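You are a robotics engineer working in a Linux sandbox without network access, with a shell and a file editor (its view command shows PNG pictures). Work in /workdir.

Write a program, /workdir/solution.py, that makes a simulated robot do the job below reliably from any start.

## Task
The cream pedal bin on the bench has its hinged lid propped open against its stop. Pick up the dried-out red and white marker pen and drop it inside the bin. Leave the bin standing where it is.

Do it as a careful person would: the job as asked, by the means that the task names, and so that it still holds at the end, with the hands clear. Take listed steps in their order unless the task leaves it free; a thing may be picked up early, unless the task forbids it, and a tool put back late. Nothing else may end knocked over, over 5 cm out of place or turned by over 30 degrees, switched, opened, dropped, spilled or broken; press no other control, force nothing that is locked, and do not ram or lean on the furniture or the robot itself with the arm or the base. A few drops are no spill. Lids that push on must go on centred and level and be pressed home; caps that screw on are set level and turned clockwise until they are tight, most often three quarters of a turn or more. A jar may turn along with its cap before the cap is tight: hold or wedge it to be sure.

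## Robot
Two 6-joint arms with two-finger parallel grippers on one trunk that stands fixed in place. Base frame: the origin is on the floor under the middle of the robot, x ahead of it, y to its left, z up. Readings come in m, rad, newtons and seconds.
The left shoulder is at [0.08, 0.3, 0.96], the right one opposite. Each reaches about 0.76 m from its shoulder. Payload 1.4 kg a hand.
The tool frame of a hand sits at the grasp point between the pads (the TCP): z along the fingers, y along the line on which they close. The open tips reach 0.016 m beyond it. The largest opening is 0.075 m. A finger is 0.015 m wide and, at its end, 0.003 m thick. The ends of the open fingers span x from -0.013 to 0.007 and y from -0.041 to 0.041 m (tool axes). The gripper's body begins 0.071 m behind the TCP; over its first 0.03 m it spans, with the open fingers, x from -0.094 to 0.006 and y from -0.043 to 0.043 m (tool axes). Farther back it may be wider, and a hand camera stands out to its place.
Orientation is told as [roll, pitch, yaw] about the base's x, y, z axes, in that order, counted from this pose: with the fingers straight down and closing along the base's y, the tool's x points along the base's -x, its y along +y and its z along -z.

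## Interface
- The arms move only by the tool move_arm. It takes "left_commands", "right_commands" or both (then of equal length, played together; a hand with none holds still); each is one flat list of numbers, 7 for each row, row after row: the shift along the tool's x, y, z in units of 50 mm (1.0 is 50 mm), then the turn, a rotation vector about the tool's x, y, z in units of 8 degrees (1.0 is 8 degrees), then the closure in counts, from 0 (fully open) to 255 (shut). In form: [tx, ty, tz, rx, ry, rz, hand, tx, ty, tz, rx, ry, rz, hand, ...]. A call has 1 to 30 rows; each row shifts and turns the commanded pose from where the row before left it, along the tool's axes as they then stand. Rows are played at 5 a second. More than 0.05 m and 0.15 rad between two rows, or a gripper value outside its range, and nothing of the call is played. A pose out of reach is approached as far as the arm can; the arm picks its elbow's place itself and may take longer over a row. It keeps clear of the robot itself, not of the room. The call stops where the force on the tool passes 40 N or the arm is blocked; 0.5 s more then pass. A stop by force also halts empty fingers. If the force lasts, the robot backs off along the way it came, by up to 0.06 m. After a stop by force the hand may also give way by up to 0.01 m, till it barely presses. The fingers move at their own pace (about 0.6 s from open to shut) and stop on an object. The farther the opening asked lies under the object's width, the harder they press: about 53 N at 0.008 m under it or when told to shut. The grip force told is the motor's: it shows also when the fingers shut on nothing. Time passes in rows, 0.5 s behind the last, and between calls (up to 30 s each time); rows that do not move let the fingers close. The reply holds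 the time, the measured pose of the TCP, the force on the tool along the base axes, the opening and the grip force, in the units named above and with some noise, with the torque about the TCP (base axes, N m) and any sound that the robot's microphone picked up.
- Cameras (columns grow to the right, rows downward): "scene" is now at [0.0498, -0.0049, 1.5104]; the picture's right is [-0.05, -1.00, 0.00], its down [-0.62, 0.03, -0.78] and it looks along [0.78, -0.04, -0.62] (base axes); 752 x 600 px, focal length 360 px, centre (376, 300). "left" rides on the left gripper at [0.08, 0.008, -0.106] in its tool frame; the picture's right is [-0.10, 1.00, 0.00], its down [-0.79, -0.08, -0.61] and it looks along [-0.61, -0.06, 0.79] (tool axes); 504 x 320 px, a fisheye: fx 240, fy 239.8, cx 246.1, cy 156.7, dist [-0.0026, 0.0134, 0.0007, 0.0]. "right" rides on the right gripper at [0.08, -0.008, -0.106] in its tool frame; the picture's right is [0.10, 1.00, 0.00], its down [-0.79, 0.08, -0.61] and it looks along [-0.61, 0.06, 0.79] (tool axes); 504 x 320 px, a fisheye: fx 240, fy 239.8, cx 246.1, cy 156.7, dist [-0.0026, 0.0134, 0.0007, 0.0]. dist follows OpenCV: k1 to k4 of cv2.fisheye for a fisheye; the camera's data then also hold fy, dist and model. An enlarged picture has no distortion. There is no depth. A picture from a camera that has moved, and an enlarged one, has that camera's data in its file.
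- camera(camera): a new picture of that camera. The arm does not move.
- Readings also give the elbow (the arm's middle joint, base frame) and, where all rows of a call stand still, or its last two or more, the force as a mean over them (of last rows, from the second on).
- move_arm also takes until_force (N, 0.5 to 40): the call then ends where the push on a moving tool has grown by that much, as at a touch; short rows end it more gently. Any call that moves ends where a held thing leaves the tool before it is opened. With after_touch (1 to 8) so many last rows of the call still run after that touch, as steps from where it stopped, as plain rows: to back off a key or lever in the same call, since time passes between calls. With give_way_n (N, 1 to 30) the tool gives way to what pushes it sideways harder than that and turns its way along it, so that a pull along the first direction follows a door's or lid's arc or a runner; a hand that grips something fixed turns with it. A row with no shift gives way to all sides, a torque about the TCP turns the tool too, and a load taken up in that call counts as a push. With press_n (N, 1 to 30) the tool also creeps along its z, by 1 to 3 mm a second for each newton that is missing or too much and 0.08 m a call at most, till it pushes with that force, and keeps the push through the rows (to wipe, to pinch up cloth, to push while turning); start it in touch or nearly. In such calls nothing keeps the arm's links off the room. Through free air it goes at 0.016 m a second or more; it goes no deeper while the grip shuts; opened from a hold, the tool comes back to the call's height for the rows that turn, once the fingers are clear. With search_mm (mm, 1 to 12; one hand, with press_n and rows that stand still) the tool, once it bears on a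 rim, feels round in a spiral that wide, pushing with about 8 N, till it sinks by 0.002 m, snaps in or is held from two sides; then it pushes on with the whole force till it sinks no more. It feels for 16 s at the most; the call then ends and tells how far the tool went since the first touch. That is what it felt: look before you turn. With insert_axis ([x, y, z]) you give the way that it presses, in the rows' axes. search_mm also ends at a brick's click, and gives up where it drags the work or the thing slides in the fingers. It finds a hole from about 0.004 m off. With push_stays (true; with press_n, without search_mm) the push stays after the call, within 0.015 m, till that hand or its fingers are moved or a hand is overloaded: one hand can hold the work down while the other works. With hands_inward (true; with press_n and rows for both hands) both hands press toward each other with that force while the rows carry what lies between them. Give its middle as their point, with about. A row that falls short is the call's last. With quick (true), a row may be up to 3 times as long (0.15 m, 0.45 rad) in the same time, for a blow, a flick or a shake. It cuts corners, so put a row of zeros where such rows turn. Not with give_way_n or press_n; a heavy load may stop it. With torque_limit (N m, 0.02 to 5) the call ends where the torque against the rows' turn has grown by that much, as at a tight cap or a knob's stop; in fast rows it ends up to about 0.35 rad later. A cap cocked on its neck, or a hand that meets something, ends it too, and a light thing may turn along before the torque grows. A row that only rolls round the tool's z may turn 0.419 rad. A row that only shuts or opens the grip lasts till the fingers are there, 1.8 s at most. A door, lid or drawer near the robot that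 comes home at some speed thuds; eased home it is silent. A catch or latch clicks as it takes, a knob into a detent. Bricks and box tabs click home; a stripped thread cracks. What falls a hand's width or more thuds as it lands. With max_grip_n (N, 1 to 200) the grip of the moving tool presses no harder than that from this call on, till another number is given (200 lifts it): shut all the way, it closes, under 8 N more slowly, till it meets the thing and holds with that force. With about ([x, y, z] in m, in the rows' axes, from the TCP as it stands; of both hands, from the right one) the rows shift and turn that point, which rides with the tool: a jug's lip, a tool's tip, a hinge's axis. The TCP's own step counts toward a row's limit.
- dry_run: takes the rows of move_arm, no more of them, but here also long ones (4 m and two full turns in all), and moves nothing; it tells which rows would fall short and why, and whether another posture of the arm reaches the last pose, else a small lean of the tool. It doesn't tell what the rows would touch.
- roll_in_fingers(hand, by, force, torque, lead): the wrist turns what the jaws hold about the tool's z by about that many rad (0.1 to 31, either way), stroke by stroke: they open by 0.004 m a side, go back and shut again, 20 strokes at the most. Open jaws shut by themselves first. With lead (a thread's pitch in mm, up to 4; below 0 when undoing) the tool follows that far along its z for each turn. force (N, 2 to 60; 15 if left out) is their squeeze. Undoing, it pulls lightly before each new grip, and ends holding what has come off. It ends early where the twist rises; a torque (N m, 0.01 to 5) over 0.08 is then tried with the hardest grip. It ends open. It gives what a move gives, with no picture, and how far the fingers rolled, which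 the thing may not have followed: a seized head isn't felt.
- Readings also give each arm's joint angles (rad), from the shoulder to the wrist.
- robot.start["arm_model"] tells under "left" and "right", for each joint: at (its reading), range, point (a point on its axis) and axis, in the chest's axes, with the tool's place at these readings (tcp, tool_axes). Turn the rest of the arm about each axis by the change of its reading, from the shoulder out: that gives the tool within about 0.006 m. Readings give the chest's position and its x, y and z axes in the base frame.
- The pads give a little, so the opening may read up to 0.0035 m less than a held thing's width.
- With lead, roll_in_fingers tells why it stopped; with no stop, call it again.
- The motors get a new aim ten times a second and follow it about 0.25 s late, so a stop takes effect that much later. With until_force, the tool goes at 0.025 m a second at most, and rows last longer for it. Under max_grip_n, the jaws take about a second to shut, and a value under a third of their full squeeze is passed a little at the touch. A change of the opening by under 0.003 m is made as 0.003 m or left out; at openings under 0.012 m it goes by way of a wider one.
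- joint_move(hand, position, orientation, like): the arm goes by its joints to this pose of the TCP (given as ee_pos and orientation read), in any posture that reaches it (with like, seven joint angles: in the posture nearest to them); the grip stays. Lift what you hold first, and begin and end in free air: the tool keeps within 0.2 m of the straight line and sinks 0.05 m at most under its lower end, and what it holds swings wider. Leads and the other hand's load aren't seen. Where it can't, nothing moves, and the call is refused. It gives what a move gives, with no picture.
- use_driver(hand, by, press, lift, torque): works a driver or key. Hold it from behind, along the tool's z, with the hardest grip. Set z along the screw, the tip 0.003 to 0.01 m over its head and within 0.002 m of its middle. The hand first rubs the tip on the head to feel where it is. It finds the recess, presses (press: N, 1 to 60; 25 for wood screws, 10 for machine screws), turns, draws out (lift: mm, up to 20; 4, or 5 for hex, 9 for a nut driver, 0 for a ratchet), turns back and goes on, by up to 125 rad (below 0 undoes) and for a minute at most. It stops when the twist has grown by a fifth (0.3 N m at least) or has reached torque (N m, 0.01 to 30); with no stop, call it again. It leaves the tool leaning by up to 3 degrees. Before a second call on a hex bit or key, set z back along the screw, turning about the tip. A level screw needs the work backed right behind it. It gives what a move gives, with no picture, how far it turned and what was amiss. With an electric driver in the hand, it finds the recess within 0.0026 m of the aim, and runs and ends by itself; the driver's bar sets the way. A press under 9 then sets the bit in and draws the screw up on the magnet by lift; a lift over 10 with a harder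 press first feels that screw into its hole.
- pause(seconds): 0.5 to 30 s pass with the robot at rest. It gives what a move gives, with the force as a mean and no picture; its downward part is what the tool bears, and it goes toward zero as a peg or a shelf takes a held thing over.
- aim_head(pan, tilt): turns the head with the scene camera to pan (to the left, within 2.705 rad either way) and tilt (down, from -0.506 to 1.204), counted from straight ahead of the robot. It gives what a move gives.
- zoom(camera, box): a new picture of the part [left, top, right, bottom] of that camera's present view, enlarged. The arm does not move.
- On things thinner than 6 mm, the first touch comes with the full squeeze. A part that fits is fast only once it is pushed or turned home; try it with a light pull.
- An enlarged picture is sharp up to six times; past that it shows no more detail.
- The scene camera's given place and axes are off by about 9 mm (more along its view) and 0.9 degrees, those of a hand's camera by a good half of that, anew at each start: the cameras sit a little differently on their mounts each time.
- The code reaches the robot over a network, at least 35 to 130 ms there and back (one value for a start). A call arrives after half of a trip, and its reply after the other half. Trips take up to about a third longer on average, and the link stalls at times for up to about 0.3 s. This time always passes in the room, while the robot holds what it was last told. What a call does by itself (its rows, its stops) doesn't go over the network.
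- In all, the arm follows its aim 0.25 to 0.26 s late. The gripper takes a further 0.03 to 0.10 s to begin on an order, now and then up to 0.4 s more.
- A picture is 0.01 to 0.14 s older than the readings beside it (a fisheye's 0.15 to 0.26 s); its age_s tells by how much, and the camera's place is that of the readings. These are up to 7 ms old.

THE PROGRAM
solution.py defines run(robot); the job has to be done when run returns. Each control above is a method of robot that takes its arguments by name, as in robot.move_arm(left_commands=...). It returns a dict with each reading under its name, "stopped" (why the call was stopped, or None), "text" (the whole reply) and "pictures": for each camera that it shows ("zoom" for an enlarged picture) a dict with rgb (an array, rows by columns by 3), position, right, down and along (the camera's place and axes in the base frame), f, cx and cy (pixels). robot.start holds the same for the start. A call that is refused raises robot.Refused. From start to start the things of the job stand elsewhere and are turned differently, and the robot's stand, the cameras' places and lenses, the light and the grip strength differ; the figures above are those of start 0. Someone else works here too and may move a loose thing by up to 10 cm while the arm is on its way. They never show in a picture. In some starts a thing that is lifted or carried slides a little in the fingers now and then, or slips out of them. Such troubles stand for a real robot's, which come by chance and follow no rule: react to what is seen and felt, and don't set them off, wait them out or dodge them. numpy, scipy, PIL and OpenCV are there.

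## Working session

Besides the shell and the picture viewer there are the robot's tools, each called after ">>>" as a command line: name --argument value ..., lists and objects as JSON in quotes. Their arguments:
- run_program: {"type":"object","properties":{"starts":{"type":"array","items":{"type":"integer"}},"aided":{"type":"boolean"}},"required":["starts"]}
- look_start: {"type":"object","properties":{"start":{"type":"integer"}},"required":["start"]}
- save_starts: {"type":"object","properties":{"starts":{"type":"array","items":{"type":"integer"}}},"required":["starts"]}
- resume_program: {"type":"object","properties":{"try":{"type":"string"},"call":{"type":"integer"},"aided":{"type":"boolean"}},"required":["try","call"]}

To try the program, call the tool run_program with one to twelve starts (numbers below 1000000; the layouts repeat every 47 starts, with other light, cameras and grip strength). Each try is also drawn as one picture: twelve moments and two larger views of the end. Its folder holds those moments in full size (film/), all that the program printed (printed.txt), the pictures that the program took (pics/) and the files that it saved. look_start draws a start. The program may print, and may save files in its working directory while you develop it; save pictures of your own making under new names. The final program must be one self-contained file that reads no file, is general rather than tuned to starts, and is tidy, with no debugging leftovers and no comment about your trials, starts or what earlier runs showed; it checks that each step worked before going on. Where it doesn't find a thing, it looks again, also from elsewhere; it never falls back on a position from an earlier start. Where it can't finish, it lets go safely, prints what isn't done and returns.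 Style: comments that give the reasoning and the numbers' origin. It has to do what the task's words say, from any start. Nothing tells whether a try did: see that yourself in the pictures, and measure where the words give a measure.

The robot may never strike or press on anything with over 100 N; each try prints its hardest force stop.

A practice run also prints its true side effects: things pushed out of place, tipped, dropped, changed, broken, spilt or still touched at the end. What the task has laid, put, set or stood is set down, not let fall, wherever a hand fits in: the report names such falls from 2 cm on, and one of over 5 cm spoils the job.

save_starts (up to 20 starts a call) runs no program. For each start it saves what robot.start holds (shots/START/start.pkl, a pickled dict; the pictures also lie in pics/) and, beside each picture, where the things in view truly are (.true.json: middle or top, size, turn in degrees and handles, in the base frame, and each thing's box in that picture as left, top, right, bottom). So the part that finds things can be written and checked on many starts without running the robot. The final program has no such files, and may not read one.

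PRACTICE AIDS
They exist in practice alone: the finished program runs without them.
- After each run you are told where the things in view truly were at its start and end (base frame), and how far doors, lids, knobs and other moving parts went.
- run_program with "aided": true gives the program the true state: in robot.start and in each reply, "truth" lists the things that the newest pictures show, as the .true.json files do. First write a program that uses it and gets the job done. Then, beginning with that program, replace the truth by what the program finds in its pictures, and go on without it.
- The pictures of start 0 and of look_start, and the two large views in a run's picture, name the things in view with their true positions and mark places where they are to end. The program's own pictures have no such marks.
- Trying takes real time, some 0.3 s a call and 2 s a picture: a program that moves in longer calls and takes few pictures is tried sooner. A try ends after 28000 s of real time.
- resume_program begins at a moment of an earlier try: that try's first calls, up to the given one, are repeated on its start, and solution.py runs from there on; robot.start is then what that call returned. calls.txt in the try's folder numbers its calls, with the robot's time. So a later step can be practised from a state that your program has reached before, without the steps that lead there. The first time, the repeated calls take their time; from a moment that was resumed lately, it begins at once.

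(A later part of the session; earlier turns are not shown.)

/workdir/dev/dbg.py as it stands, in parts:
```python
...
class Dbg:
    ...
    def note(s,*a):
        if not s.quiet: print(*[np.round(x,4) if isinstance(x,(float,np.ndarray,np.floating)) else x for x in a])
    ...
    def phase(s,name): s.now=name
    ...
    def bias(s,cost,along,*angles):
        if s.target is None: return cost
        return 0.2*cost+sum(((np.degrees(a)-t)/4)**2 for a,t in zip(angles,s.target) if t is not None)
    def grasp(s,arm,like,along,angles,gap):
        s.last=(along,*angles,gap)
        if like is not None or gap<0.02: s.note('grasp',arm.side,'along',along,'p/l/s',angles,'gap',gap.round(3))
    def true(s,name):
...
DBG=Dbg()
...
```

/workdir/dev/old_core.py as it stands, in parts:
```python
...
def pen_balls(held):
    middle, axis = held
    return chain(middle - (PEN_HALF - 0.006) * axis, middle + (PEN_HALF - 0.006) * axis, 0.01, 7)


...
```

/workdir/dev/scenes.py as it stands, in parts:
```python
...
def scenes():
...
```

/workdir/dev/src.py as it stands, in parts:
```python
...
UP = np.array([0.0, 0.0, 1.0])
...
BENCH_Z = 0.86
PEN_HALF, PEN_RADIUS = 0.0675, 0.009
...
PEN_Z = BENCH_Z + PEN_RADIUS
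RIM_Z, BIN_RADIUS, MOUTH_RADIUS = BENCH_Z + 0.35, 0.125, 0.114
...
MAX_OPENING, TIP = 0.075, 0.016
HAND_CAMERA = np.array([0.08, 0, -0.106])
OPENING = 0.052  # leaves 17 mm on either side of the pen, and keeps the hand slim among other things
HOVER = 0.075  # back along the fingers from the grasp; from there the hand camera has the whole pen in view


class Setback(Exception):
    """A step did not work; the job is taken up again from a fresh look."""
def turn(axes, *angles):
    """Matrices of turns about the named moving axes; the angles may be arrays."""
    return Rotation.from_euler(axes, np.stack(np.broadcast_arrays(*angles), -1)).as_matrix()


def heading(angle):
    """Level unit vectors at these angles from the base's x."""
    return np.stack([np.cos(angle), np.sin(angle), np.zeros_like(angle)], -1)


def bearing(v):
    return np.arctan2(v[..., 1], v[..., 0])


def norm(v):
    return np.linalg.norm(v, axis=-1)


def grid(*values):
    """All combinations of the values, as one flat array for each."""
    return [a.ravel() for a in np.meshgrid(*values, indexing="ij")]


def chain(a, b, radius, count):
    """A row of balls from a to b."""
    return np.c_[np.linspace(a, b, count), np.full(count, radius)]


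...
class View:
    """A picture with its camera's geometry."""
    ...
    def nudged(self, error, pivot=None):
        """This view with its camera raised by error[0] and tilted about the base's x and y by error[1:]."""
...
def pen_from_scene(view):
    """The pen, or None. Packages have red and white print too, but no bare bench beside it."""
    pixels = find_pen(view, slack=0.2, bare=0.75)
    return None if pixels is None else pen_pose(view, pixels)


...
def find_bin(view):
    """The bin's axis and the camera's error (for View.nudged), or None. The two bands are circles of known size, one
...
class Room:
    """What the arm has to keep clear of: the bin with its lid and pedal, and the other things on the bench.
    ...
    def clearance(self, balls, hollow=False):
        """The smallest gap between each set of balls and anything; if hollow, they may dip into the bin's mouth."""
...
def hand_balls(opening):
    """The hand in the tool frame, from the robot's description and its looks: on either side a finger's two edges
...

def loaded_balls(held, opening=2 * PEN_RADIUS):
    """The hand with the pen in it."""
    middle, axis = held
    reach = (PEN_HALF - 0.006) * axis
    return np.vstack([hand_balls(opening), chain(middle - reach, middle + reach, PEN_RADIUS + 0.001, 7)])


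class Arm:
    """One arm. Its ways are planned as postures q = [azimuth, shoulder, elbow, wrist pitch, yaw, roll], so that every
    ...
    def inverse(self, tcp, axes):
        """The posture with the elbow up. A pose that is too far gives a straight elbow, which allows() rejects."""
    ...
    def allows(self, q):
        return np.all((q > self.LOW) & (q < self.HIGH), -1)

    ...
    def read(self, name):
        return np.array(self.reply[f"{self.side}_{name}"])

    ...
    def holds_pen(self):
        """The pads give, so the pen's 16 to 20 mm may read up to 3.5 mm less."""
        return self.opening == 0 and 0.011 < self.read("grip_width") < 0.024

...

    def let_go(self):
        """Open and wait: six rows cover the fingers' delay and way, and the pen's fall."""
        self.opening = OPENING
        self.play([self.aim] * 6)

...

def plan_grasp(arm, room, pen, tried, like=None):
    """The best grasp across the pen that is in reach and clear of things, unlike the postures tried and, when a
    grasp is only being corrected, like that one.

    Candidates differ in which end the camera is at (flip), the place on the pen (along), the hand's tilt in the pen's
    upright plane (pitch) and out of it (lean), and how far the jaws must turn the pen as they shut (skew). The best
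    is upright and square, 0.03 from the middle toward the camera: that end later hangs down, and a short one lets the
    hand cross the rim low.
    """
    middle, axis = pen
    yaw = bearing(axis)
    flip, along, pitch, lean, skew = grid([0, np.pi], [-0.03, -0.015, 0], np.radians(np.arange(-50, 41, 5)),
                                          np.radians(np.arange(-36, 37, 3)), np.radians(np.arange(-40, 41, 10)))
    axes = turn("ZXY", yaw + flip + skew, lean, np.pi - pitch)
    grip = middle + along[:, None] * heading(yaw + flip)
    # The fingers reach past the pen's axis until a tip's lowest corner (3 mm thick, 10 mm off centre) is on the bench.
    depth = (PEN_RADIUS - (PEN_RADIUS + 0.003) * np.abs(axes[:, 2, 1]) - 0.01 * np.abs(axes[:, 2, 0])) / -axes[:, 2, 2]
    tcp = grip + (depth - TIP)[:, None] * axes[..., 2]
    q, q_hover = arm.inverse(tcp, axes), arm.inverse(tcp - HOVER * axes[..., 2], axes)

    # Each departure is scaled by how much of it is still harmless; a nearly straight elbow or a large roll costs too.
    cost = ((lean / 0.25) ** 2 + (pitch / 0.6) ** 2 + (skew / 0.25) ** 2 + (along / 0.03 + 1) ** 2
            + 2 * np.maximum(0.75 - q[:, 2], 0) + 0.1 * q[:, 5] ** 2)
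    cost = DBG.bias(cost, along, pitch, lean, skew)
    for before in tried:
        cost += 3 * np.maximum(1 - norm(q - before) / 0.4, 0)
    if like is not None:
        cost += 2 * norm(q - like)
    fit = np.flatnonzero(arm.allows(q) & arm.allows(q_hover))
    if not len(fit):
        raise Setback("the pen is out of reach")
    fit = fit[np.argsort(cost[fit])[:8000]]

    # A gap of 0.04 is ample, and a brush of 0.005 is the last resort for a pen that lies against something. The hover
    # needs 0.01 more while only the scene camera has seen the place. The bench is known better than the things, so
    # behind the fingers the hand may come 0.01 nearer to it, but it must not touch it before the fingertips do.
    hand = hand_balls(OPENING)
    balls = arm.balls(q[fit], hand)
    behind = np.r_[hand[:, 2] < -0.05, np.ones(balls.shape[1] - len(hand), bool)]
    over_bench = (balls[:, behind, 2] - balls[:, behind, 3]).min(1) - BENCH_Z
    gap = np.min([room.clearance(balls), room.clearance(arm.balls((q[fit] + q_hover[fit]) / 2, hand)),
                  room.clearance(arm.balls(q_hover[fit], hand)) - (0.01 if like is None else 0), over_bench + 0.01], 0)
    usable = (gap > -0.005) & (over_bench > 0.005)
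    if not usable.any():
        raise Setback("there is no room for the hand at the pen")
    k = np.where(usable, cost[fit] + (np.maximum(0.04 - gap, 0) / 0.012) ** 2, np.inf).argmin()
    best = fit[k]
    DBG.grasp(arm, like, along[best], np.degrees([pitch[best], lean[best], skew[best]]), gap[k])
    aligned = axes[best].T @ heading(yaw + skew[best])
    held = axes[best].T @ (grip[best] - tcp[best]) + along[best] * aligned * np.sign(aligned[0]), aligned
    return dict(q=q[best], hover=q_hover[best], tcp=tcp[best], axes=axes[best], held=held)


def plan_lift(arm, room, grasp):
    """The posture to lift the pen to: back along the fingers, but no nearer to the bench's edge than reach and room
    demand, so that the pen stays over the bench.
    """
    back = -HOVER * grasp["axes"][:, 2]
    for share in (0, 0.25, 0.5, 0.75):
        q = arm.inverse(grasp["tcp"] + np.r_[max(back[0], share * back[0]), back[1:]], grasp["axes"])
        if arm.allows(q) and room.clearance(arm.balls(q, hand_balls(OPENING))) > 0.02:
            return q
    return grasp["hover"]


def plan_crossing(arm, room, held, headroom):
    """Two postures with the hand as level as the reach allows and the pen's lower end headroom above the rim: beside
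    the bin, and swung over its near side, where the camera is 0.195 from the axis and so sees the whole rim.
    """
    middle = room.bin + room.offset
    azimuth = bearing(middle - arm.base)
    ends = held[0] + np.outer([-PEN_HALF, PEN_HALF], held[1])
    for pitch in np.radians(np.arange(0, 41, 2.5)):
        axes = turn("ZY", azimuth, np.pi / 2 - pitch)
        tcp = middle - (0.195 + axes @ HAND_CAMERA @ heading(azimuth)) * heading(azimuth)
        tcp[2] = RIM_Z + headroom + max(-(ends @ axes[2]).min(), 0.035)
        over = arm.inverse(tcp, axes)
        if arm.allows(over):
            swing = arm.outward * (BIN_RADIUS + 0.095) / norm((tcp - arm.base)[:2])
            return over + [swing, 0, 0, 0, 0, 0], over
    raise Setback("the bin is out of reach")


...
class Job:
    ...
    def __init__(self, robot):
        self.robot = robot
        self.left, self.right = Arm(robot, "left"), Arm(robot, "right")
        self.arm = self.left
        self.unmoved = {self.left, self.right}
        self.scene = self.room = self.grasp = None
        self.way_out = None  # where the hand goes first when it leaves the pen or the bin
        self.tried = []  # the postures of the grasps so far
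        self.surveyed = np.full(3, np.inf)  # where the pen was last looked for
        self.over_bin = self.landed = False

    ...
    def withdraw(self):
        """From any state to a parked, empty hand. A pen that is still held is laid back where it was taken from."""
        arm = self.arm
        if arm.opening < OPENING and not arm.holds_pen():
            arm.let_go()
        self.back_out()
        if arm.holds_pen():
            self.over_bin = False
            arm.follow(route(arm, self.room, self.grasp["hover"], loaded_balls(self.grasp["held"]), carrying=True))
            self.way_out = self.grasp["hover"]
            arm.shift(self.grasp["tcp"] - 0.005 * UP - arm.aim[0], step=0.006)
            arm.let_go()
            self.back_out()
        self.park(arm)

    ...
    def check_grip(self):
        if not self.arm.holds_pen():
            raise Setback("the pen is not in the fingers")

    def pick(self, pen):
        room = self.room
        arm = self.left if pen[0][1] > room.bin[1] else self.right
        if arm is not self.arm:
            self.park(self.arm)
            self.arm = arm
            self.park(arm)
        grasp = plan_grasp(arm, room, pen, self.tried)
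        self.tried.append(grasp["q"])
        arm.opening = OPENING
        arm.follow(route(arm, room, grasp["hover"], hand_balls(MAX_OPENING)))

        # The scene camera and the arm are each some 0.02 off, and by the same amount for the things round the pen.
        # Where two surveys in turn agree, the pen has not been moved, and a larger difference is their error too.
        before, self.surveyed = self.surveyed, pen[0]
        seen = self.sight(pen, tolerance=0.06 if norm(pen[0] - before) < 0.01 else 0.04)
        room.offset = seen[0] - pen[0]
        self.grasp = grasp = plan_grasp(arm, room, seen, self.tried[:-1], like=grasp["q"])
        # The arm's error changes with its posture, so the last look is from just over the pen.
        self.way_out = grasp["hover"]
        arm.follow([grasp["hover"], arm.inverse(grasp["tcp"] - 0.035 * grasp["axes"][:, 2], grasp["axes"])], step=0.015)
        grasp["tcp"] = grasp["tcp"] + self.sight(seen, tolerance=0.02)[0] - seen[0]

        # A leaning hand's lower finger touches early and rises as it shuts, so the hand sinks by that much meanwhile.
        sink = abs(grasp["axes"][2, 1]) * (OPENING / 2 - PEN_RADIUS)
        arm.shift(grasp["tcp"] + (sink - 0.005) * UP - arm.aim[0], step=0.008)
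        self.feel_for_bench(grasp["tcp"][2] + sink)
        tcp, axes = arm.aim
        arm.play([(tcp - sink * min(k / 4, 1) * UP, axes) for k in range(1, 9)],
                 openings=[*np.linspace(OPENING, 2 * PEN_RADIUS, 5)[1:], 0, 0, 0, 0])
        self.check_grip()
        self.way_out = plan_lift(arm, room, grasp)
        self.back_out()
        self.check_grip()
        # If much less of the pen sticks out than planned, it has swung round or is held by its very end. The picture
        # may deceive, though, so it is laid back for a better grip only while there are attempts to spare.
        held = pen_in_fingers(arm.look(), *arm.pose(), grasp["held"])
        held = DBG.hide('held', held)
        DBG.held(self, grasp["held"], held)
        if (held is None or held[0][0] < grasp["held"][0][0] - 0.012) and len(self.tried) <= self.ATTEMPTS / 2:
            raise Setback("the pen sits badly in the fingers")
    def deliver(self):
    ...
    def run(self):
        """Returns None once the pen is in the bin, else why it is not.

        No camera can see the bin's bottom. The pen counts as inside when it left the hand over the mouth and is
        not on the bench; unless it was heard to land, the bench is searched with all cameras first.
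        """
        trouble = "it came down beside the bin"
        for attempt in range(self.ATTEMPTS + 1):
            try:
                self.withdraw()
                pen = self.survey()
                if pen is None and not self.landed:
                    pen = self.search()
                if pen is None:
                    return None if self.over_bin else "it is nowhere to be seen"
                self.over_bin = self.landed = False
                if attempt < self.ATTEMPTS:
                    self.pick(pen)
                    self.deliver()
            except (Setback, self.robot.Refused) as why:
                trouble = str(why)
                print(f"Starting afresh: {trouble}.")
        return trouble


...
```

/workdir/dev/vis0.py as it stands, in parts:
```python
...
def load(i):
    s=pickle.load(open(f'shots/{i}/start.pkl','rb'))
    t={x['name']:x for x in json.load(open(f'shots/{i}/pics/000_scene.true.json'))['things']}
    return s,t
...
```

```bash
cd /workdir && cat > dev/e1.py <<'E'
import sys,pickle
src=open('dev/src.py').read()
exec(src+open('dev/dbg.py').read())
DBG.quiet=True
def plan(arm, room, pen, alongs, asides, opening):
    middle, axis = pen
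    yaw = bearing(axis)
    flip, along, aside, pitch, lean, skew = grid([0, np.pi], alongs, asides, np.radians(np.arange(-50, 41, 10)),
                                          np.radians(np.arange(-36, 37, 3)), np.radians(np.arange(-40, 41, 10)))
    axes = turn("ZXY", yaw + flip + skew, lean, np.pi - pitch)
    grip = middle + along[:, None] * heading(yaw + flip)+aside[:,None]*heading(yaw+flip+skew+np.pi/2)
    depth = (PEN_RADIUS - (PEN_RADIUS + 0.003) * np.abs(axes[:, 2, 1]) - 0.01 * np.abs(axes[:, 2, 0])) / -axes[:, 2, 2]
    tcp = grip + (depth - TIP)[:, None] * axes[..., 2]
    q, q_hover = arm.inverse(tcp, axes), arm.inverse(tcp - HOVER * axes[..., 2], axes)
    cost = ((lean / 0.25) ** 2 + (pitch / 0.6) ** 2 + (skew / 0.25) ** 2 + 2 * np.maximum(0.75 - q[:, 2], 0) + 0.1 * q[:, 5] ** 2)
    fit = np.flatnonzero(arm.allows(q) & arm.allows(q_hover))
    fit = fit[np.argsort(cost[fit])[:8000]]
    hand = hand_balls(opening)
    balls = arm.balls(q[fit], hand)
    behind = np.r_[hand[:, 2] < -0.05, np.ones(balls.shape[1] - len(hand), bool)]
    over_bench = (balls[:, behind, 2] - balls[:, behind, 3]).min(1) - BENCH_Z
    gap = np.min([room.clearance(balls), room.clearance(arm.balls(q_hover[fit], hand)) - 0.01, over_bench + 0.01], 0)
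    usable = (over_bench > 0.005)
    tot=np.where(usable, cost[fit] + (np.maximum(0.04 - gap, 0) / 0.012) ** 2, np.inf); k=tot.argmin(); b=fit[k]
    return f'c{tot[k]:5.1f} gap{gap[k]*1e3:4.0f} pls{np.degrees(pitch[b]):4.0f}{np.degrees(lean[b]):4.0f}{np.degrees(skew[b]):4.0f} r{q[b,5]:5.1f}'
S=pickle.load(open('dev/scenes.pkl','rb'))
for i in (0,5,12):
    s,pic,t=S[i]
    v=View(pic); b,e=find_bin(v); v=v.nudged(e); pen=pen_from_scene(v); room=Room(v,b,pen)
    class R: start=s
    arm=Arm(R,'left'); print(i,b,room.edge)
    for ang in (90,110,130):
        for g in (0,0.012,0.025):
            a=np.radians(ang); c=b+(BIN_RADIUS+PEN_RADIUS+g)*heading(a); c[2]=PEN_Z; p=(c,heading(a-np.pi/2))
            print(ang,g,'|',plan(arm,room,p,[-0.03,-0.015],[0],0.052),'|',plan(arm,room,p,[-0.03],[-0.008,0.008],0.052),'|',plan(arm,room,p,[-0.055],[0],0.036),'|',plan(arm,room,p,[-0.055],[-0.008,0.008],0.052),'|',plan(arm,room,p,[0.055],[-0.008,0.008],0.052))
E
python dev/e1.py
```

```text
0 [ 0.6629 -0.0724  0.    ] 0.5028747207401078
90 0 | c 22.7 gap  -6 pls  40 -36 -10 r -0.5 | c 18.3 gap  -2 pls  40 -30 -10 r -0.4 | c 14.1 gap   1 pls  40 -21   0 r -0.5 | c 13.8 gap   3 pls  40 -24   0 r -0.5 | c 19.3 gap   0 pls  40 -36  10 r -0.7
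90 0.012 | c 15.9 gap   1 pls  40 -27 -10 r -0.4 | c 11.7 gap   4 pls  40 -15   0 r -0.4 | c  8.7 gap   9 pls  40 -12   0 r -0.4 | c  8.6 gap  10 pls  40 -15   0 r -0.4 | c 13.7 gap  12 pls  40 -36  10 r -0.7
90 0.025 | c  9.4 gap   8 pls  40 -15   0 r -0.4 | c  6.3 gap  15 pls  30 -15   0 r -0.4 | c  4.4 gap  21 pls  30 -15   0 r -0.4 | c  4.3 gap  21 pls  30 -15   0 r -0.4 | c  9.4 gap  20 pls  40 -30  10 r -0.7
110 0 | c 22.8 gap  -6 pls  40 -36 -10 r -0.8 | c 18.4 gap  -2 pls  40 -30 -10 r -0.8 | c 14.1 gap   1 pls  40 -21   0 r -0.9 | c 13.8 gap   3 pls  40 -24   0 r -0.9 | c 15.8 gap  -0 pls  30 -27   0 r -0.8
110 0.012 | c 16.0 gap   1 pls  40 -27 -10 r -0.7 | c 11.7 gap   3 pls  30 -18   0 r -0.8 | c  8.7 gap  10 pls  40 -15   0 r -0.9 | c  8.6 gap  10 pls  40 -15   0 r -0.8 | c 10.1 gap  10 pls  30 -24   0 r -0.7
110 0.025 | c  9.4 gap   8 pls  30 -18   0 r -0.8 | c  6.3 gap  15 pls  20 -18   0 r -0.8 | c  4.7 gap  22 pls  40 -15   0 r -0.8 | c  4.5 gap  22 pls  40 -12   0 r -0.8 | c  5.7 gap  20 pls  30 -21   0 r -0.7
130 0 | c 22.9 gap  -6 pls  40 -36 -10 r -1.2 | c 18.5 gap  -3 pls  40 -27 -10 r -1.1 | c 16.8 gap  -4 pls  20 -24   0 r -1.3 | c 16.4 gap  -3 pls -10 -24  10 r -1.3 | c 14.7 gap  -2 pls  20 -21   0 r -1.1
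130 0.012 | c 16.1 gap  -2 pls  30 -24   0 r -1.3 | c 12.7 gap   2 pls -10 -18  10 r -1.2 | c 11.8 gap  13 pls  30  27  20 r  1.9 | c 11.5 gap  14 pls  30  27  20 r  1.9 | c  9.1 gap   9 pls  20 -21   0 r -1.1
130 0.025 | c 10.1 gap   7 pls -10 -18  10 r -1.2 | c  6.8 gap  15 pls -10 -18  10 r -1.2 | c  7.2 gap  18 pls  10  24  10 r  1.9 | c  7.0 gap  18 pls  10  24  10 r  1.9 | c  4.8 gap  21 pls  10 -21   0 r -1.0
5 [ 0.6868 -0.1315  0.    ] 0.5317803444437533
90 0 | c 22.7 gap  -6 pls  40 -36 -10 r -0.6 | c 18.4 gap  -2 pls  40 -30 -10 r -0.5 | c 14.1 gap   1 pls  40 -21   0 r -0.6 | c 13.8 gap   3 pls  40 -24   0 r -0.6 | c 20.8 gap  -2 pls -20  27  30 r  2.0
90 0.012 | c 16.0 gap   3 pls  40 -30 -10 r -0.5 | c 11.9 gap   4 pls  40 -18   0 r -0.5 | c  8.7 gap   9 pls  40 -12   0 r -0.5 | c  8.6 gap  10 pls  40 -15   0 r -0.5 | c 16.3 gap  11 pls -20  33  30 r  2.0
90 0.025 | c  9.6 gap   9 pls  40 -18   0 r -0.5 | c  6.6 gap  16 pls  40 -15   0 r -0.5 | c  4.5 gap  21 pls  40 -12   0 r -0.5 | c  4.4 gap  22 pls  40 -12   0 r -0.5 | c 13.5 gap  17 pls -30  30  30 r  2.0
110 0 | c 22.8 gap  -6 pls  40 -36 -10 r -0.9 | c 18.4 gap  -2 pls  40 -30 -10 r -0.8 | c 14.1 gap   1 pls  40 -21   0 r -1.0 | c 13.8 gap   3 pls  40 -24   0 r -1.0 | c 15.2 gap  -2 pls -10  21  10 r  2.0
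110 0.012 | c 16.0 gap   1 pls  40 -27 -10 r -0.8 | c 11.8 gap   4 pls  40 -15   0 r -0.9 | c  8.7 gap  10 pls  40 -15   0 r -0.9 | c  8.6 gap  10 pls  40 -15   0 r -0.9 | c 10.3 gap  11 pls -10  27  10 r  2.0
110 0.025 | c  9.4 gap   8 pls  40 -15   0 r -0.9 | c  6.3 gap  16 pls  30 -18   0 r -0.9 | c  4.7 gap  22 pls  40 -15   0 r -0.9 | c  4.5 gap  22 pls  40 -12   0 r -0.9 | c  7.0 gap  24 pls -10  30  10 r  2.0
130 0 | c 22.9 gap  -6 pls  40 -36 -10 r -1.2 | c 18.5 gap  -3 pls  40 -27 -10 r -1.2 | c 17.0 gap  -4 pls  20 -24   0 r -1.3 | c 16.8 gap  -4 pls  20 -24   0 r -1.3 | c 15.9 gap  -0 pls  30 -27   0 r -1.2
130 0.012 | c 16.1 gap  -2 pls  30 -24   0 r -1.3 | c 12.9 gap   3 pls  10 -24   0 r -1.3 | c 12.1 gap   8 pls   0  30   0 r  1.9 | c 11.5 gap   9 pls   0  30   0 r  1.9 | c 10.3 gap  11 pls  20 -27   0 r -1.2
130 0.025 | c 10.4 gap   8 pls  10 -24   0 r -1.2 | c  7.8 gap  15 pls   0 -24  10 r -1.4 | c  7.0 gap  19 pls   0  27   0 r  1.9 | c  6.6 gap  20 pls   0  27   0 r  1.9 | c  5.8 gap  22 pls  20 -24   0 r -1.2
12 [ 0.6166 -0.1319  0.    ] 0.461574436832524
90 0 | c 22.8 gap  -6 pls  40 -36 -10 r -0.6 | c 18.3 gap  -2 pls  40 -30 -10 r -0.5 | c 14.1 gap   1 pls  40 -21   0 r -0.6 | c 13.8 gap   3 pls  40 -24   0 r -0.6 | c 17.1 gap  -0 pls  40 -30   0 r -0.6
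90 0.012 | c 15.9 gap   1 pls  40 -27 -10 r -0.5 | c 11.7 gap   2 pls  30 -15   0 r -0.5 | c  8.7 gap   9 pls  40 -12   0 r -0.5 | c  8.6 gap  10 pls  40 -15   0 r -0.6 | c 11.4 gap  10 pls  40 -27   0 r -0.6
90 0.025 | c  9.2 gap   7 pls  30 -12   0 r -0.5 | c  6.0 gap  15 pls  30 -12   0 r -0.5 | c  4.4 gap  21 pls  30 -15   0 r -0.5 | c  4.3 gap  21 pls  30 -15   0 r -0.5 | c  7.1 gap  20 pls  40 -24   0 r -0.5
110 0 | c 22.8 gap  -6 pls  40 -36 -10 r -0.9 | c 18.4 gap  -2 pls  40 -30 -10 r -0.9 | c 14.1 gap   1 pls  40 -21   0 r -1.0 | c 13.8 gap   3 pls  40 -24   0 r -1.0 | c 15.1 gap  -3 pls -10  18  10 r  1.9
110 0.012 | c 16.0 gap   1 pls  40 -27 -10 r -0.8 | c 11.7 gap   3 pls  30 -18   0 r -0.9 | c  8.8 gap  10 pls  40 -15   0 r -1.0 | c  8.6 gap  10 pls  40 -15   0 r -1.0 | c  9.8 gap   9 pls  30 -18 -10 r -0.7
110 0.025 | c  9.4 gap   8 pls  30 -18   0 r -0.9 | c  6.3 gap  16 pls  30 -18   0 r -0.9 | c  4.7 gap  22 pls  40 -15   0 r -1.0 | c  4.6 gap  22 pls  30 -18   0 r -1.0 | c  5.4 gap  21 pls  30 -18 -10 r -0.6
130 0 | c 22.9 gap  -6 pls  40 -36 -10 r -1.3 | c 18.5 gap  -3 pls  40 -27 -10 r -1.3 | c 15.8 gap   5 pls  40  27  20 r  1.8 | c 15.4 gap   4 pls  40  24  20 r  1.8 | c 14.5 gap  -1 pls  10 -21  10 r -1.4
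130 0.012 | c 16.2 gap  -2 pls  30 -24   0 r -1.4 | c 12.7 gap   3 pls  10 -24   0 r -1.3 | c 10.3 gap   8 pls  10  24   0 r  1.9 | c 10.1 gap   9 pls  10  24   0 r  2.0 | c  8.7 gap   9 pls  10 -18   0 r -1.2
130 0.025 | c 10.3 gap   9 pls  30  21  10 r  1.9 | c  6.8 gap  14 pls -20 -15  10 r -1.3 | c  6.1 gap  20 pls  20  21  10 r  1.8 | c  5.9 gap  21 pls  20  21  10 r  1.8 | c  4.3 gap  21 pls  10 -18   0 r -1.2
```

```bash
cd /workdir && python - <<'E'
p='dev/src.py'
s=open(p).read()
def rep(a,b):
    global s
    assert s.count(a)==1,(s.count(a),a)
    s=s.replace(a,b)
i=s.index('def plan_grasp('); j=s.index('def plan_crossing(')
new='''def plan_grasp(arm, room, pen, by_end, tried, like=None):
    """The best grasp across the pen that is in reach and clear of things, or None; unlike the grasps tried and, when
    a grasp is only being corrected, like that posture.

    Candidates differ in which end the camera is at (flip), the place on the pen (along), the hand's tilt in the pen's
    upright plane (pitch) and out of it (lean), and how far the jaws must turn the pen as they shut (skew). The best
    is upright and square, 0.03 from the middle toward the camera: that end later hangs down, and a short one lets the
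    hand cross the rim low. A grasp by_end needs least room, but only serves to draw the pen into the open.
    """
    middle, axis = pen
    yaw = bearing(axis)
    places, opening = ([0.012 - PEN_HALF], NARROW_OPENING) if by_end else ([-0.03, -0.015, 0], OPENING)
    flip, along, pitch, lean, skew = grid([0, np.pi], places, np.radians(np.arange(-50, 41, 5)),
                                          np.radians(np.arange(-36, 37, 3)), np.radians(np.arange(-40, 41, 10)))
    axes = turn("ZXY", yaw + flip + skew, lean, np.pi - pitch)
    grip = middle + along[:, None] * heading(yaw + flip)
    # The fingers reach past the pen's axis until a tip's lowest corner (3 mm thick, 10 mm off centre) is on the bench.
    depth = (PEN_RADIUS - (PEN_RADIUS + 0.003) * np.abs(axes[:, 2, 1]) - 0.01 * np.abs(axes[:, 2, 0])) / -axes[:, 2, 2]
    tcp = grip + (depth - TIP)[:, None] * axes[..., 2]
    q, q_hover = arm.inverse(tcp, axes), arm.inverse(tcp - HOVER * axes[..., 2], axes)

    # Each departure is scaled by how much of it is still harmless; a nearly straight elbow or a large roll costs too.
    cost = ((lean / 0.25) ** 2 + (pitch / 0.6) ** 2 + (skew / 0.25) ** 2 + (along / 0.03 + 1) ** 2 + 3 * by_end
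            + 2 * np.maximum(0.75 - q[:, 2], 0) + 0.1 * q[:, 5] ** 2)
    for before in tried:
        cost += 3 * (before["by_end"] == by_end) * np.maximum(1 - norm(q - before["q"]) / 0.4, 0)
    if like is not None:
        cost += 2 * norm(q - like)
    cost = DBG.bias(cost, along, pitch, lean, skew)
    fit = np.flatnonzero(arm.allows(q) & arm.allows(q_hover))
    if not len(fit):
        return None
    fit = fit[np.argsort(cost[fit])[:8000]]

    # A gap of 0.04 is ample, and a brush of 0.005 is the last resort for a pen that lies against something. The hover
    # needs 0.01 more while only the scene camera has seen the place. The bench is known better than the things, so
    # behind the fingers the hand may come 0.01 nearer to it, but it must not touch it before the fingertips do.
    hand = hand_balls(OPENING)
    balls = arm.balls(q[fit], hand_balls(opening))
    behind = np.r_[hand[:, 2] < -0.05, np.ones(balls.shape[1] - len(hand), bool)]
    over_bench = (balls[:, behind, 2] - balls[:, behind, 3]).min(1) - BENCH_Z
    gap = np.min([room.clearance(balls), room.clearance(arm.balls((q[fit] + q_hover[fit]) / 2, hand)),
                  room.clearance(arm.balls(q_hover[fit], hand)) - (0.01 if like is None else 0), over_bench + 0.01], 0)
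    # Nor may the jaws turn the pen into something.
    lie = heading(yaw + flip + skew)[fit]
    turned = room.clearance(pen_balls(grip[fit] - along[fit, None] * lie, lie))
    usable = (gap > -0.005) & (over_bench > 0.005) & (turned > min(room.clearance(pen_balls(*pen)), 0) - 0.002)
    if not usable.any():
        return None
    cost = np.where(usable, cost[fit] + (np.maximum(0.04 - gap, 0) / 0.012) ** 2, np.inf)
    best = fit[cost.argmin()]
    DBG.grasp(arm, like, along[best], np.degrees([pitch[best], lean[best], skew[best]]), gap[cost.argmin()], cost.min())
    aligned = axes[best].T @ heading(yaw + skew[best])
    held = axes[best].T @ (grip[best] - tcp[best]) + along[best] * aligned * np.sign(aligned[0]), aligned
    return dict(q=q[best], hover=q_hover[best], tcp=tcp[best], axes=axes[best], held=held, by_end=by_end,
                opening=opening, cost=cost.min())


def cheapest(*grasps):
    if not any(grasps):
        raise Setback("the hand cannot get at the pen")
    return min(filter(None, grasps), key=lambda grasp: grasp["cost"])


def plan_drag(arm, room, grasp):
    """The level shift that takes hand and pen most directly into the open: 0.08 from everything is enough. The pen's
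    middle should stay 0.06 inside the bench's edge, and the elbow well bent.
    """
    tcp, axes = grasp["tcp"], grasp["axes"]
    angle, length = grid(np.radians(np.arange(0, 360, 15)), [0.03, 0.05, 0.07])
    shifts = length[:, None] * heading(angle)
    way = [arm.inverse(tcp + part * shifts, axes) for part in (0.25, 0.5, 0.75, 1)]
    gaps = np.minimum([room.clearance(arm.balls(q, loaded_balls(grasp["held"]))) for q in way], 0.08)
    inside = (tcp + shifts + axes @ grasp["held"][0])[:, 0] - room.offset[0] - room.edge
    cost = 2 * np.maximum(0.06 - inside, 0) + 0.05 * np.maximum(0.9 - way[-1][:, 2], 0) - gaps.mean(0) - gaps.min(0)
    fit = arm.allows(way[-1]) & arm.allows(arm.inverse(tcp + shifts - HOVER * axes[:, 2], axes))
    if not fit.any():
        raise Setback("the pen cannot be drawn into the open")
    DBG.note('drag', shifts[fit][cost[fit].argmin()], gaps[:, fit][:, cost[fit].argmin()])
    return shifts[fit][cost[fit].argmin()]


def plan_lift(arm, room, grasp):
    """The posture to lift the pen to: back along the fingers, but no nearer to the bench's edge than reach and room
    demand, so that the pen stays over the bench. With the elbow under 0.7, its friction can read as a stopping force.
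    """
    back = -HOVER * grasp["axes"][:, 2]
    for share in (0, 0.25, 0.5, 0.75):
        q = arm.inverse(grasp["tcp"] + np.r_[max(back[0], share * back[0]), back[1:]], grasp["axes"])
        if arm.allows(q) and q[2] > 0.7 and room.clearance(arm.balls(q, hand_balls(OPENING))) > 0.02:
            return q
    return grasp["hover"]


'''
s=s[:i]+new+s[j:]
rep('''OPENING = 0.052  # leaves 17 mm on either side of the pen, and keeps the hand slim among other things
''','''OPENING = 0.052  # leaves 17 mm on either side of the pen, and keeps the hand slim among other things
NARROW_OPENING = 0.036  # leaves 9 mm, twice the hand's usual error; for a pen that lies close beside something
''')
rep('''def loaded_balls(held, opening=2 * PEN_RADIUS):
    """The hand with the pen in it."""
    middle, axis = held
    reach = (PEN_HALF - 0.006) * axis
    return np.vstack([hand_balls(opening), chain(middle - reach, middle + reach, PEN_RADIUS + 0.001, 7)])
''','''def pen_balls(middle, axis):
    """One pen, or an array of them."""
    reach = (PEN_HALF - 0.006) * axis
    return chain(middle - reach, middle + reach, PEN_RADIUS + 0.001, 7)


def loaded_balls(held, opening=2 * PEN_RADIUS):
    """The hand with the pen in it."""
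    return np.vstack([hand_balls(opening), pen_balls(*held)])
''')
rep('''    """A row of balls from a to b."""
    return np.c_[np.linspace(a, b, count), np.full(count, radius)]
''','''    """A row of balls from a to b, which may be arrays of points."""
    return np.insert(np.linspace(a, b, count, axis=-2), 3, radius, axis=-1)
''')
rep('''    def let_go(self):
        """Open and wait: six rows cover the fingers' delay and way, and the pen's fall."""
        self.opening = OPENING
''','''    def let_go(self, opening):
        """Open and wait: six rows cover the fingers' delay and way, and the pen's fall."""
        self.opening = opening
''')
rep('''        if arm.opening < OPENING and not arm.holds_pen():
            arm.let_go()
''','''        if arm.opening < NARROW_OPENING and not arm.holds_pen():
            arm.let_go(self.grasp["opening"])
''')
rep('''            arm.shift(self.grasp["tcp"] - 0.005 * UP - arm.aim[0], step=0.006)
            arm.let_go()
''','''            arm.shift(self.grasp["tcp"] - 0.005 * UP - arm.aim[0], step=0.006)
            arm.let_go(self.grasp["opening"])
''')
rep('''        self.check_grip()
        arm.let_go()
''','''        self.check_grip()
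        arm.let_go(OPENING)
''')
rep('''  # the postures of the grasps so far''','''  # the grasps so far''')
rep('''    def pick(self, pen):
''','''    def grip(self, pen):
''')
rep('''        grasp = plan_grasp(arm, room, pen, self.tried)
        self.tried.append(grasp["q"])
''','''        grasp = cheapest(*(plan_grasp(arm, room, pen, by_end, self.tried) for by_end in (False, True)))
        self.tried.append(grasp)
''')
rep('''        self.grasp = grasp = plan_grasp(arm, room, seen, self.tried[:-1], like=grasp["q"])
''','''        self.grasp = grasp = cheapest(plan_grasp(arm, room, seen, grasp["by_end"], self.tried[:-1], like=grasp["q"]))
''')
rep('''        sink = abs(grasp["axes"][2, 1]) * (OPENING / 2 - PEN_RADIUS)
''','''        arm.opening = grasp["opening"]
        sink = abs(grasp["axes"][2, 1]) * (arm.opening / 2 - PEN_RADIUS)
''')
rep('''np.linspace(OPENING, 2 * PEN_RADIUS, 5)[1:], 0, 0, 0, 0])
        self.check_grip()
        self.way_out = plan_lift(arm, room, grasp)
''','''np.linspace(arm.opening, 2 * PEN_RADIUS, 5)[1:], 0, 0, 0, 0])
        self.check_grip()

    def draw_out(self):
        """Draw the pen into the open, with the fingertips just off the bench, and leave it there for a better grip."""
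        arm = self.arm
        shift = plan_drag(arm, self.room, self.grasp)
        arm.shift(0.015 * UP)
        arm.shift(shift, step=0.008)
        arm.shift(-0.015 * UP, step=0.005)
        tcp, axes = self.grasp["tcp"] + shift, self.grasp["axes"]
        self.way_out = arm.inverse(tcp - HOVER * axes[:, 2], axes)
        arm.let_go(OPENING)

    def lift(self):
        arm, grasp = self.arm, self.grasp
        self.way_out = plan_lift(arm, self.room, grasp)
''')
rep('''                    self.pick(pen)
                    self.deliver()
''','''                    self.grip(pen)
                    if self.grasp["by_end"]:
                        self.draw_out()
                    else:
                        self.lift()
                        self.deliver()
''')
rep('''trouble = "it came down beside the bin"''','''trouble = "it still lies on the bench"''')
open(p,'w').write(s)
p='dev/dbg.py'
s=open(p).read()
rep('''    def grasp(s,arm,like,along,angles,gap):
        s.last=(along,*angles,gap)
        if like is not None or gap<0.02: s.note('grasp',arm.side,'along',along,'p/l/s',angles,'gap',gap.round(3))''','''    def grasp(s,arm,like,along,angles,gap,cost):
        s.last=(along,*angles,gap,cost)
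        if like is not None or gap<0.02: s.note('grasp' if like is not None else '  option',arm.side,'along',along,'p/l/s',angles,'gap',gap.round(3),'cost',cost.round(1))''')
open(p,'w').write(s)
E
cat > dev/r40.py <<'E'
import sys,json
from PIL import Image
exec(open('dev/src.py').read()+open('dev/dbg.py').read())
def pic(d,n):
    p=json.load(open(f'{d}/pics/{n}.json')); p['rgb']=np.array(Image.open(f'{d}/pics/{n}.png').convert('RGB')); return p
class R: start={'left_ee_pos':[0.4,0.3,0.88],'left_orientation':[0,0,0]}
arm=Arm(R,'left')
d='runs/028_start40'; tried=[]
for n in ['003','012','028','044','059','074']:
    v=View(pic(d,n+'_scene')); b,e=find_bin(v); v=v.nudged(e); pen=pen_from_scene(v); room=Room(v,b,pen)
    print(n,pen[0],room.clearance(pen_balls(*pen)))
    try:
        g=cheapest(*(plan_grasp(arm,room,pen,e,[]) for e in (False,True))); print('   ',g['by_end'],g['q'])
        if g['by_end']: plan_drag(arm,room,g)
    except Setback as w: print(w)
E
python dev/r40.py
```

```text
Traceback (most recent call last):
  File "<stdin>", line 145, in <module>
  File "<stdin>", line 5, in rep
AssertionError: (0, '        self.check_grip()\n        arm.let_go()\n')
Traceback (most recent call last):
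  File "/workdir/dev/r40.py", line 11, in <module>
    print(n,pen[0],room.clearance(pen_balls(*pen)))
                                  ^^^^^^^^^
NameError: name 'pen_balls' is not defined. Did you mean: 'hand_balls'?
```

```bash
cd /workdir && cat > dev/p1.py <<'E'
p='dev/src.py'
s=open('dev/src_v1.py').read()
def rep(a,b):
    global s
    assert s.count(a)==1,(s.count(a),a)
    s=s.replace(a,b)
rep('''def plan_grasp(arm, room, pen, tried, like=None):
    """The best grasp across the pen that is in reach and clear of things, unlike the postures tried and, when a
    grasp is only being corrected, like that one.
''','''def plan_grasp(arm, room, pen, by_end, tried, like=None):
    """The best grasp across the pen that is in reach and clear of things, or None; unlike the grasps tried and, when
    a grasp is only being corrected, like that posture.
''')
rep('''    hand cross the rim low.
''','''    hand cross the rim low. A grasp by_end needs least room, but only serves to draw the pen into the open.
''')
rep('''    flip, along, pitch, lean, skew = grid([0, np.pi], [-0.03, -0.015, 0], np''','''    places, opening = ([0.012 - PEN_HALF], NARROW_OPENING) if by_end else ([-0.03, -0.015, 0], OPENING)
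    flip, along, pitch, lean, skew = grid([0, np.pi], places, np''')
rep('(along / 0.03 + 1) ** 2\n','(along / 0.03 + 1) ** 2 + 3 * by_end\n')
rep('cost += 3 * np.maximum(1 - norm(q - before) / 0.4, 0)','cost += 3 * (before["by_end"] == by_end) * np.maximum(1 - norm(q - before["q"]) / 0.4, 0)')
rep('raise Setback("the pen is out of reach")','return None')
rep('raise Setback("there is no room for the hand at the pen")','return None')
rep('balls = arm.balls(q[fit], hand)','balls = arm.balls(q[fit], hand_balls(opening))')
rep('''    usable = (gap > -0.005) & (over_bench > 0.005)
''','''    # Nor may the jaws turn the pen into something.
    lie = heading(yaw + flip + skew)[fit]
    turned = room.clearance(pen_balls(grip[fit] - along[fit, None] * lie, lie))
    usable = (gap > -0.005) & (over_bench > 0.005) & (turned > min(room.clearance(pen_balls(*pen)), 0) - 0.002)
''')
rep('''    k = np.where(usable, cost[fit] + (np.maximum(0.04 - gap, 0) / 0.012) ** 2, np.inf).argmin()
    best = fit[k]
''','''    cost = np.where(usable, cost[fit] + (np.maximum(0.04 - gap, 0) / 0.012) ** 2, np.inf)
    best = fit[cost.argmin()]
''')
rep('skew[best]]), gap[k])','skew[best]]), gap[cost.argmin()], cost.min())')
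rep('''axes=axes[best], held=held)
''','''axes=axes[best], held=held, by_end=by_end,
                opening=opening, cost=cost.min())


def cheapest(*grasps):
    if not any(grasps):
        raise Setback("the hand cannot get at the pen")
    return min(filter(None, grasps), key=lambda grasp: grasp["cost"])


def plan_drag(arm, room, grasp):
    """The level shift that takes hand and pen most directly into the open: 0.08 from everything is enough. The pen's
    middle should stay 0.06 inside the bench's edge, and the elbow well bent.
    """
    tcp, axes = grasp["tcp"], grasp["axes"]
    angle, length = grid(np.radians(np.arange(0, 360, 15)), [0.03, 0.05, 0.07])
    shifts = length[:, None] * heading(angle)
    way = [arm.inverse(tcp + part * shifts, axes) for part in (0.25, 0.5, 0.75, 1)]
    gaps = np.minimum([room.clearance(arm.balls(q, loaded_balls(grasp["held"]))) for q in way], 0.08)
    inside = (tcp + shifts + axes @ grasp["held"][0])[:, 0] - room.offset[0] - room.edge
    cost = 2 * np.maximum(0.06 - inside, 0) + 0.05 * np.maximum(0.9 - way[-1][:, 2], 0) - gaps.mean(0) - gaps.min(0)
    fit = arm.allows(way[-1]) & arm.allows(arm.inverse(tcp + shifts - HOVER * axes[:, 2], axes))
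    if not fit.any():
        raise Setback("the pen cannot be drawn into the open")
    DBG.note('drag', shifts[fit][cost[fit].argmin()], gaps[:, fit][:, cost[fit].argmin()])
    return shifts[fit][cost[fit].argmin()]
''')
rep('''so that the pen stays over the bench.
''','''so that the pen stays over the bench. With the elbow under 0.7, its friction can read as a stopping force.
''')
rep('if arm.allows(q) and room.clearance','if arm.allows(q) and q[2] > 0.7 and room.clearance')
rep('''slim among other things
''','''slim among other things
NARROW_OPENING = 0.036  # leaves 9 mm, twice the hand's usual error; for a pen that lies close beside something
''')
rep('''def loaded_balls(held, opening=2 * PEN_RADIUS):
    """The hand with the pen in it."""
    middle, axis = held
    reach = (PEN_HALF - 0.006) * axis
    return np.vstack([hand_balls(opening), chain(middle - reach, middle + reach, PEN_RADIUS + 0.001, 7)])
''','''def pen_balls(middle, axis):
    """One pen, or an array of them."""
    reach = (PEN_HALF - 0.006) * axis
    return chain(middle - reach, middle + reach, PEN_RADIUS + 0.001, 7)


def loaded_balls(held, opening=2 * PEN_RADIUS):
    """The hand with the pen in it."""
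    return np.vstack([hand_balls(opening), pen_balls(*held)])
''')
rep('''from a to b."""
    return np.c_[np.linspace(a, b, count), np.full(count, radius)]
''','''from a to b, which may be arrays of points."""
    return np.insert(np.linspace(a, b, count, axis=-2), 3, radius, axis=-1)
''')
rep('def let_go(self):','def let_go(self, opening):')
rep('        self.opening = OPENING\n','        self.opening = opening\n')
rep('''arm.opening < OPENING and not arm.holds_pen():
            arm.let_go()''','''arm.opening < NARROW_OPENING and not arm.holds_pen():
            arm.let_go(self.grasp["opening"])''')
rep('''step=0.006)
            arm.let_go()''','''step=0.006)
            arm.let_go(self.grasp["opening"])''')
rep('arm.let_go()','arm.let_go(OPENING)')
rep('# the postures of the grasps so far','# the grasps so far')
rep('def pick(self, pen):','def grip(self, pen):')
rep('''grasp = plan_grasp(arm, room, pen, self.tried)
        self.tried.append(grasp["q"])''','''grasp = cheapest(*(plan_grasp(arm, room, pen, by_end, self.tried) for by_end in (False, True)))
        self.tried.append(grasp)''')
rep('plan_grasp(arm, room, seen, self.tried[:-1], like=grasp["q"])','cheapest(plan_grasp(arm, room, seen, grasp["by_end"], self.tried[:-1], like=grasp["q"]))')
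rep('''        sink = abs(grasp["axes"][2, 1]) * (OPENING / 2 - PEN_RADIUS)
''','''        arm.opening = grasp["opening"]
        sink = abs(grasp["axes"][2, 1]) * (arm.opening / 2 - PEN_RADIUS)
''')
rep('''np.linspace(OPENING, 2 * PEN_RADIUS, 5)[1:], 0, 0, 0, 0])
        self.check_grip()
        self.way_out = plan_lift(arm, room, grasp)
''','''np.linspace(arm.opening, 2 * PEN_RADIUS, 5)[1:], 0, 0, 0, 0])
        self.check_grip()

    def draw_out(self):
        """Draw the pen into the open, with the fingertips just off the bench, and leave it there for a better grip."""
        arm = self.arm
        shift = plan_drag(arm, self.room, self.grasp)
        arm.shift(0.015 * UP)
        DBG.phase('drag')
        arm.shift(shift, step=0.008)
        arm.shift(-0.015 * UP, step=0.005)
        tcp, axes = self.grasp["tcp"] + shift, self.grasp["axes"]
        self.way_out = arm.inverse(tcp - HOVER * axes[:, 2], axes)
        DBG.note('  dragged w', arm.read('grip_width'))
        arm.let_go(OPENING)

    def lift(self):
        arm, grasp = self.arm, self.grasp
        self.way_out = plan_lift(arm, self.room, grasp)
''')
rep('''                    self.pick(pen)
                    self.deliver()
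''','''                    self.grip(pen)
                    if self.grasp["by_end"]:
                        self.draw_out()
                    else:
                        self.lift()
                        self.deliver()
''')
rep('trouble = "it came down beside the bin"','trouble = "it still lies on the bench"')
open(p,'w').write(s)
p='dev/dbg.py'
s=open(p).read()
if 'gap,cost' not in s:
  rep('angles,gap):\n        s.last=(along,*angles,gap)','angles,gap,cost):\n        s.last=(along,*angles,gap,cost)')
  rep("s.note('grasp',arm.side,'along',along,'p/l/s',angles,'gap',gap.round(3))","s.note('grasp' if like is not None else '  option',arm.side,'along',round(along,4),'p/l/s',angles,'gap',gap.round(3),'cost',cost.round(1))")
  open(p,'w').write(s)
E
python dev/p1.py && python dev/r40.py
```

```text
003 [0.5179 0.0852 0.869 ] 0.07909069926513156
    False [-0.3814  0.9091  0.9155  1.1421  0.0408 -0.8406]
012 [0.5596 0.0307 0.869 ] 0.012229162383686442
  option left along -0.03 p/l/s [ 35. -21. -10.] gap -0.005 cost 17.7
  option left along -0.0555 p/l/s [ 40. -18.   0.] gap 0.005 cost 15.4
    True [-0.6758  0.6087  1.5497  0.3854 -0.492  -1.0746]
drag [-0.035   0.0606  0.    ] [0.0226 0.0391 0.0558 0.0729]
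028 [0.5677 0.0163 0.869 ] -0.004341661034761458
the hand cannot get at the pen
044 [0.5688 0.0161 0.869 ] -0.00392887840232008
  option left along -0.0555 p/l/s [ 35. -36.   0.] gap -0.005 cost 25.1
    True [-0.5902  0.5189  1.8159 -0.019  -0.2124 -1.0946]
drag [-0.0181  0.0676  0.    ] [0.0135 0.0309 0.0483 0.0656]
059 [0.5704 0.0154 0.869 ] -0.0033166612961778204
  option left along -0.0555 p/l/s [ 40. -27.   0.] gap -0.003 cost 21.6
    True [-0.6219  0.5431  1.7288  0.0975 -0.3087 -0.9726]
drag [-0.0181  0.0676  0.    ] [0.0141 0.0315 0.049  0.0664]
074 [0.5719 0.0148 0.869 ] -0.0038595648703512626
  option left along -0.0555 p/l/s [ 40. -24.   0.] gap -0.002 cost 20.0
    True [-0.6064  0.5506  1.6989  0.1335 -0.2684 -0.8786]
drag [-0.0181  0.0676  0.    ] [0.0136 0.0311 0.0486 0.066 ]
```

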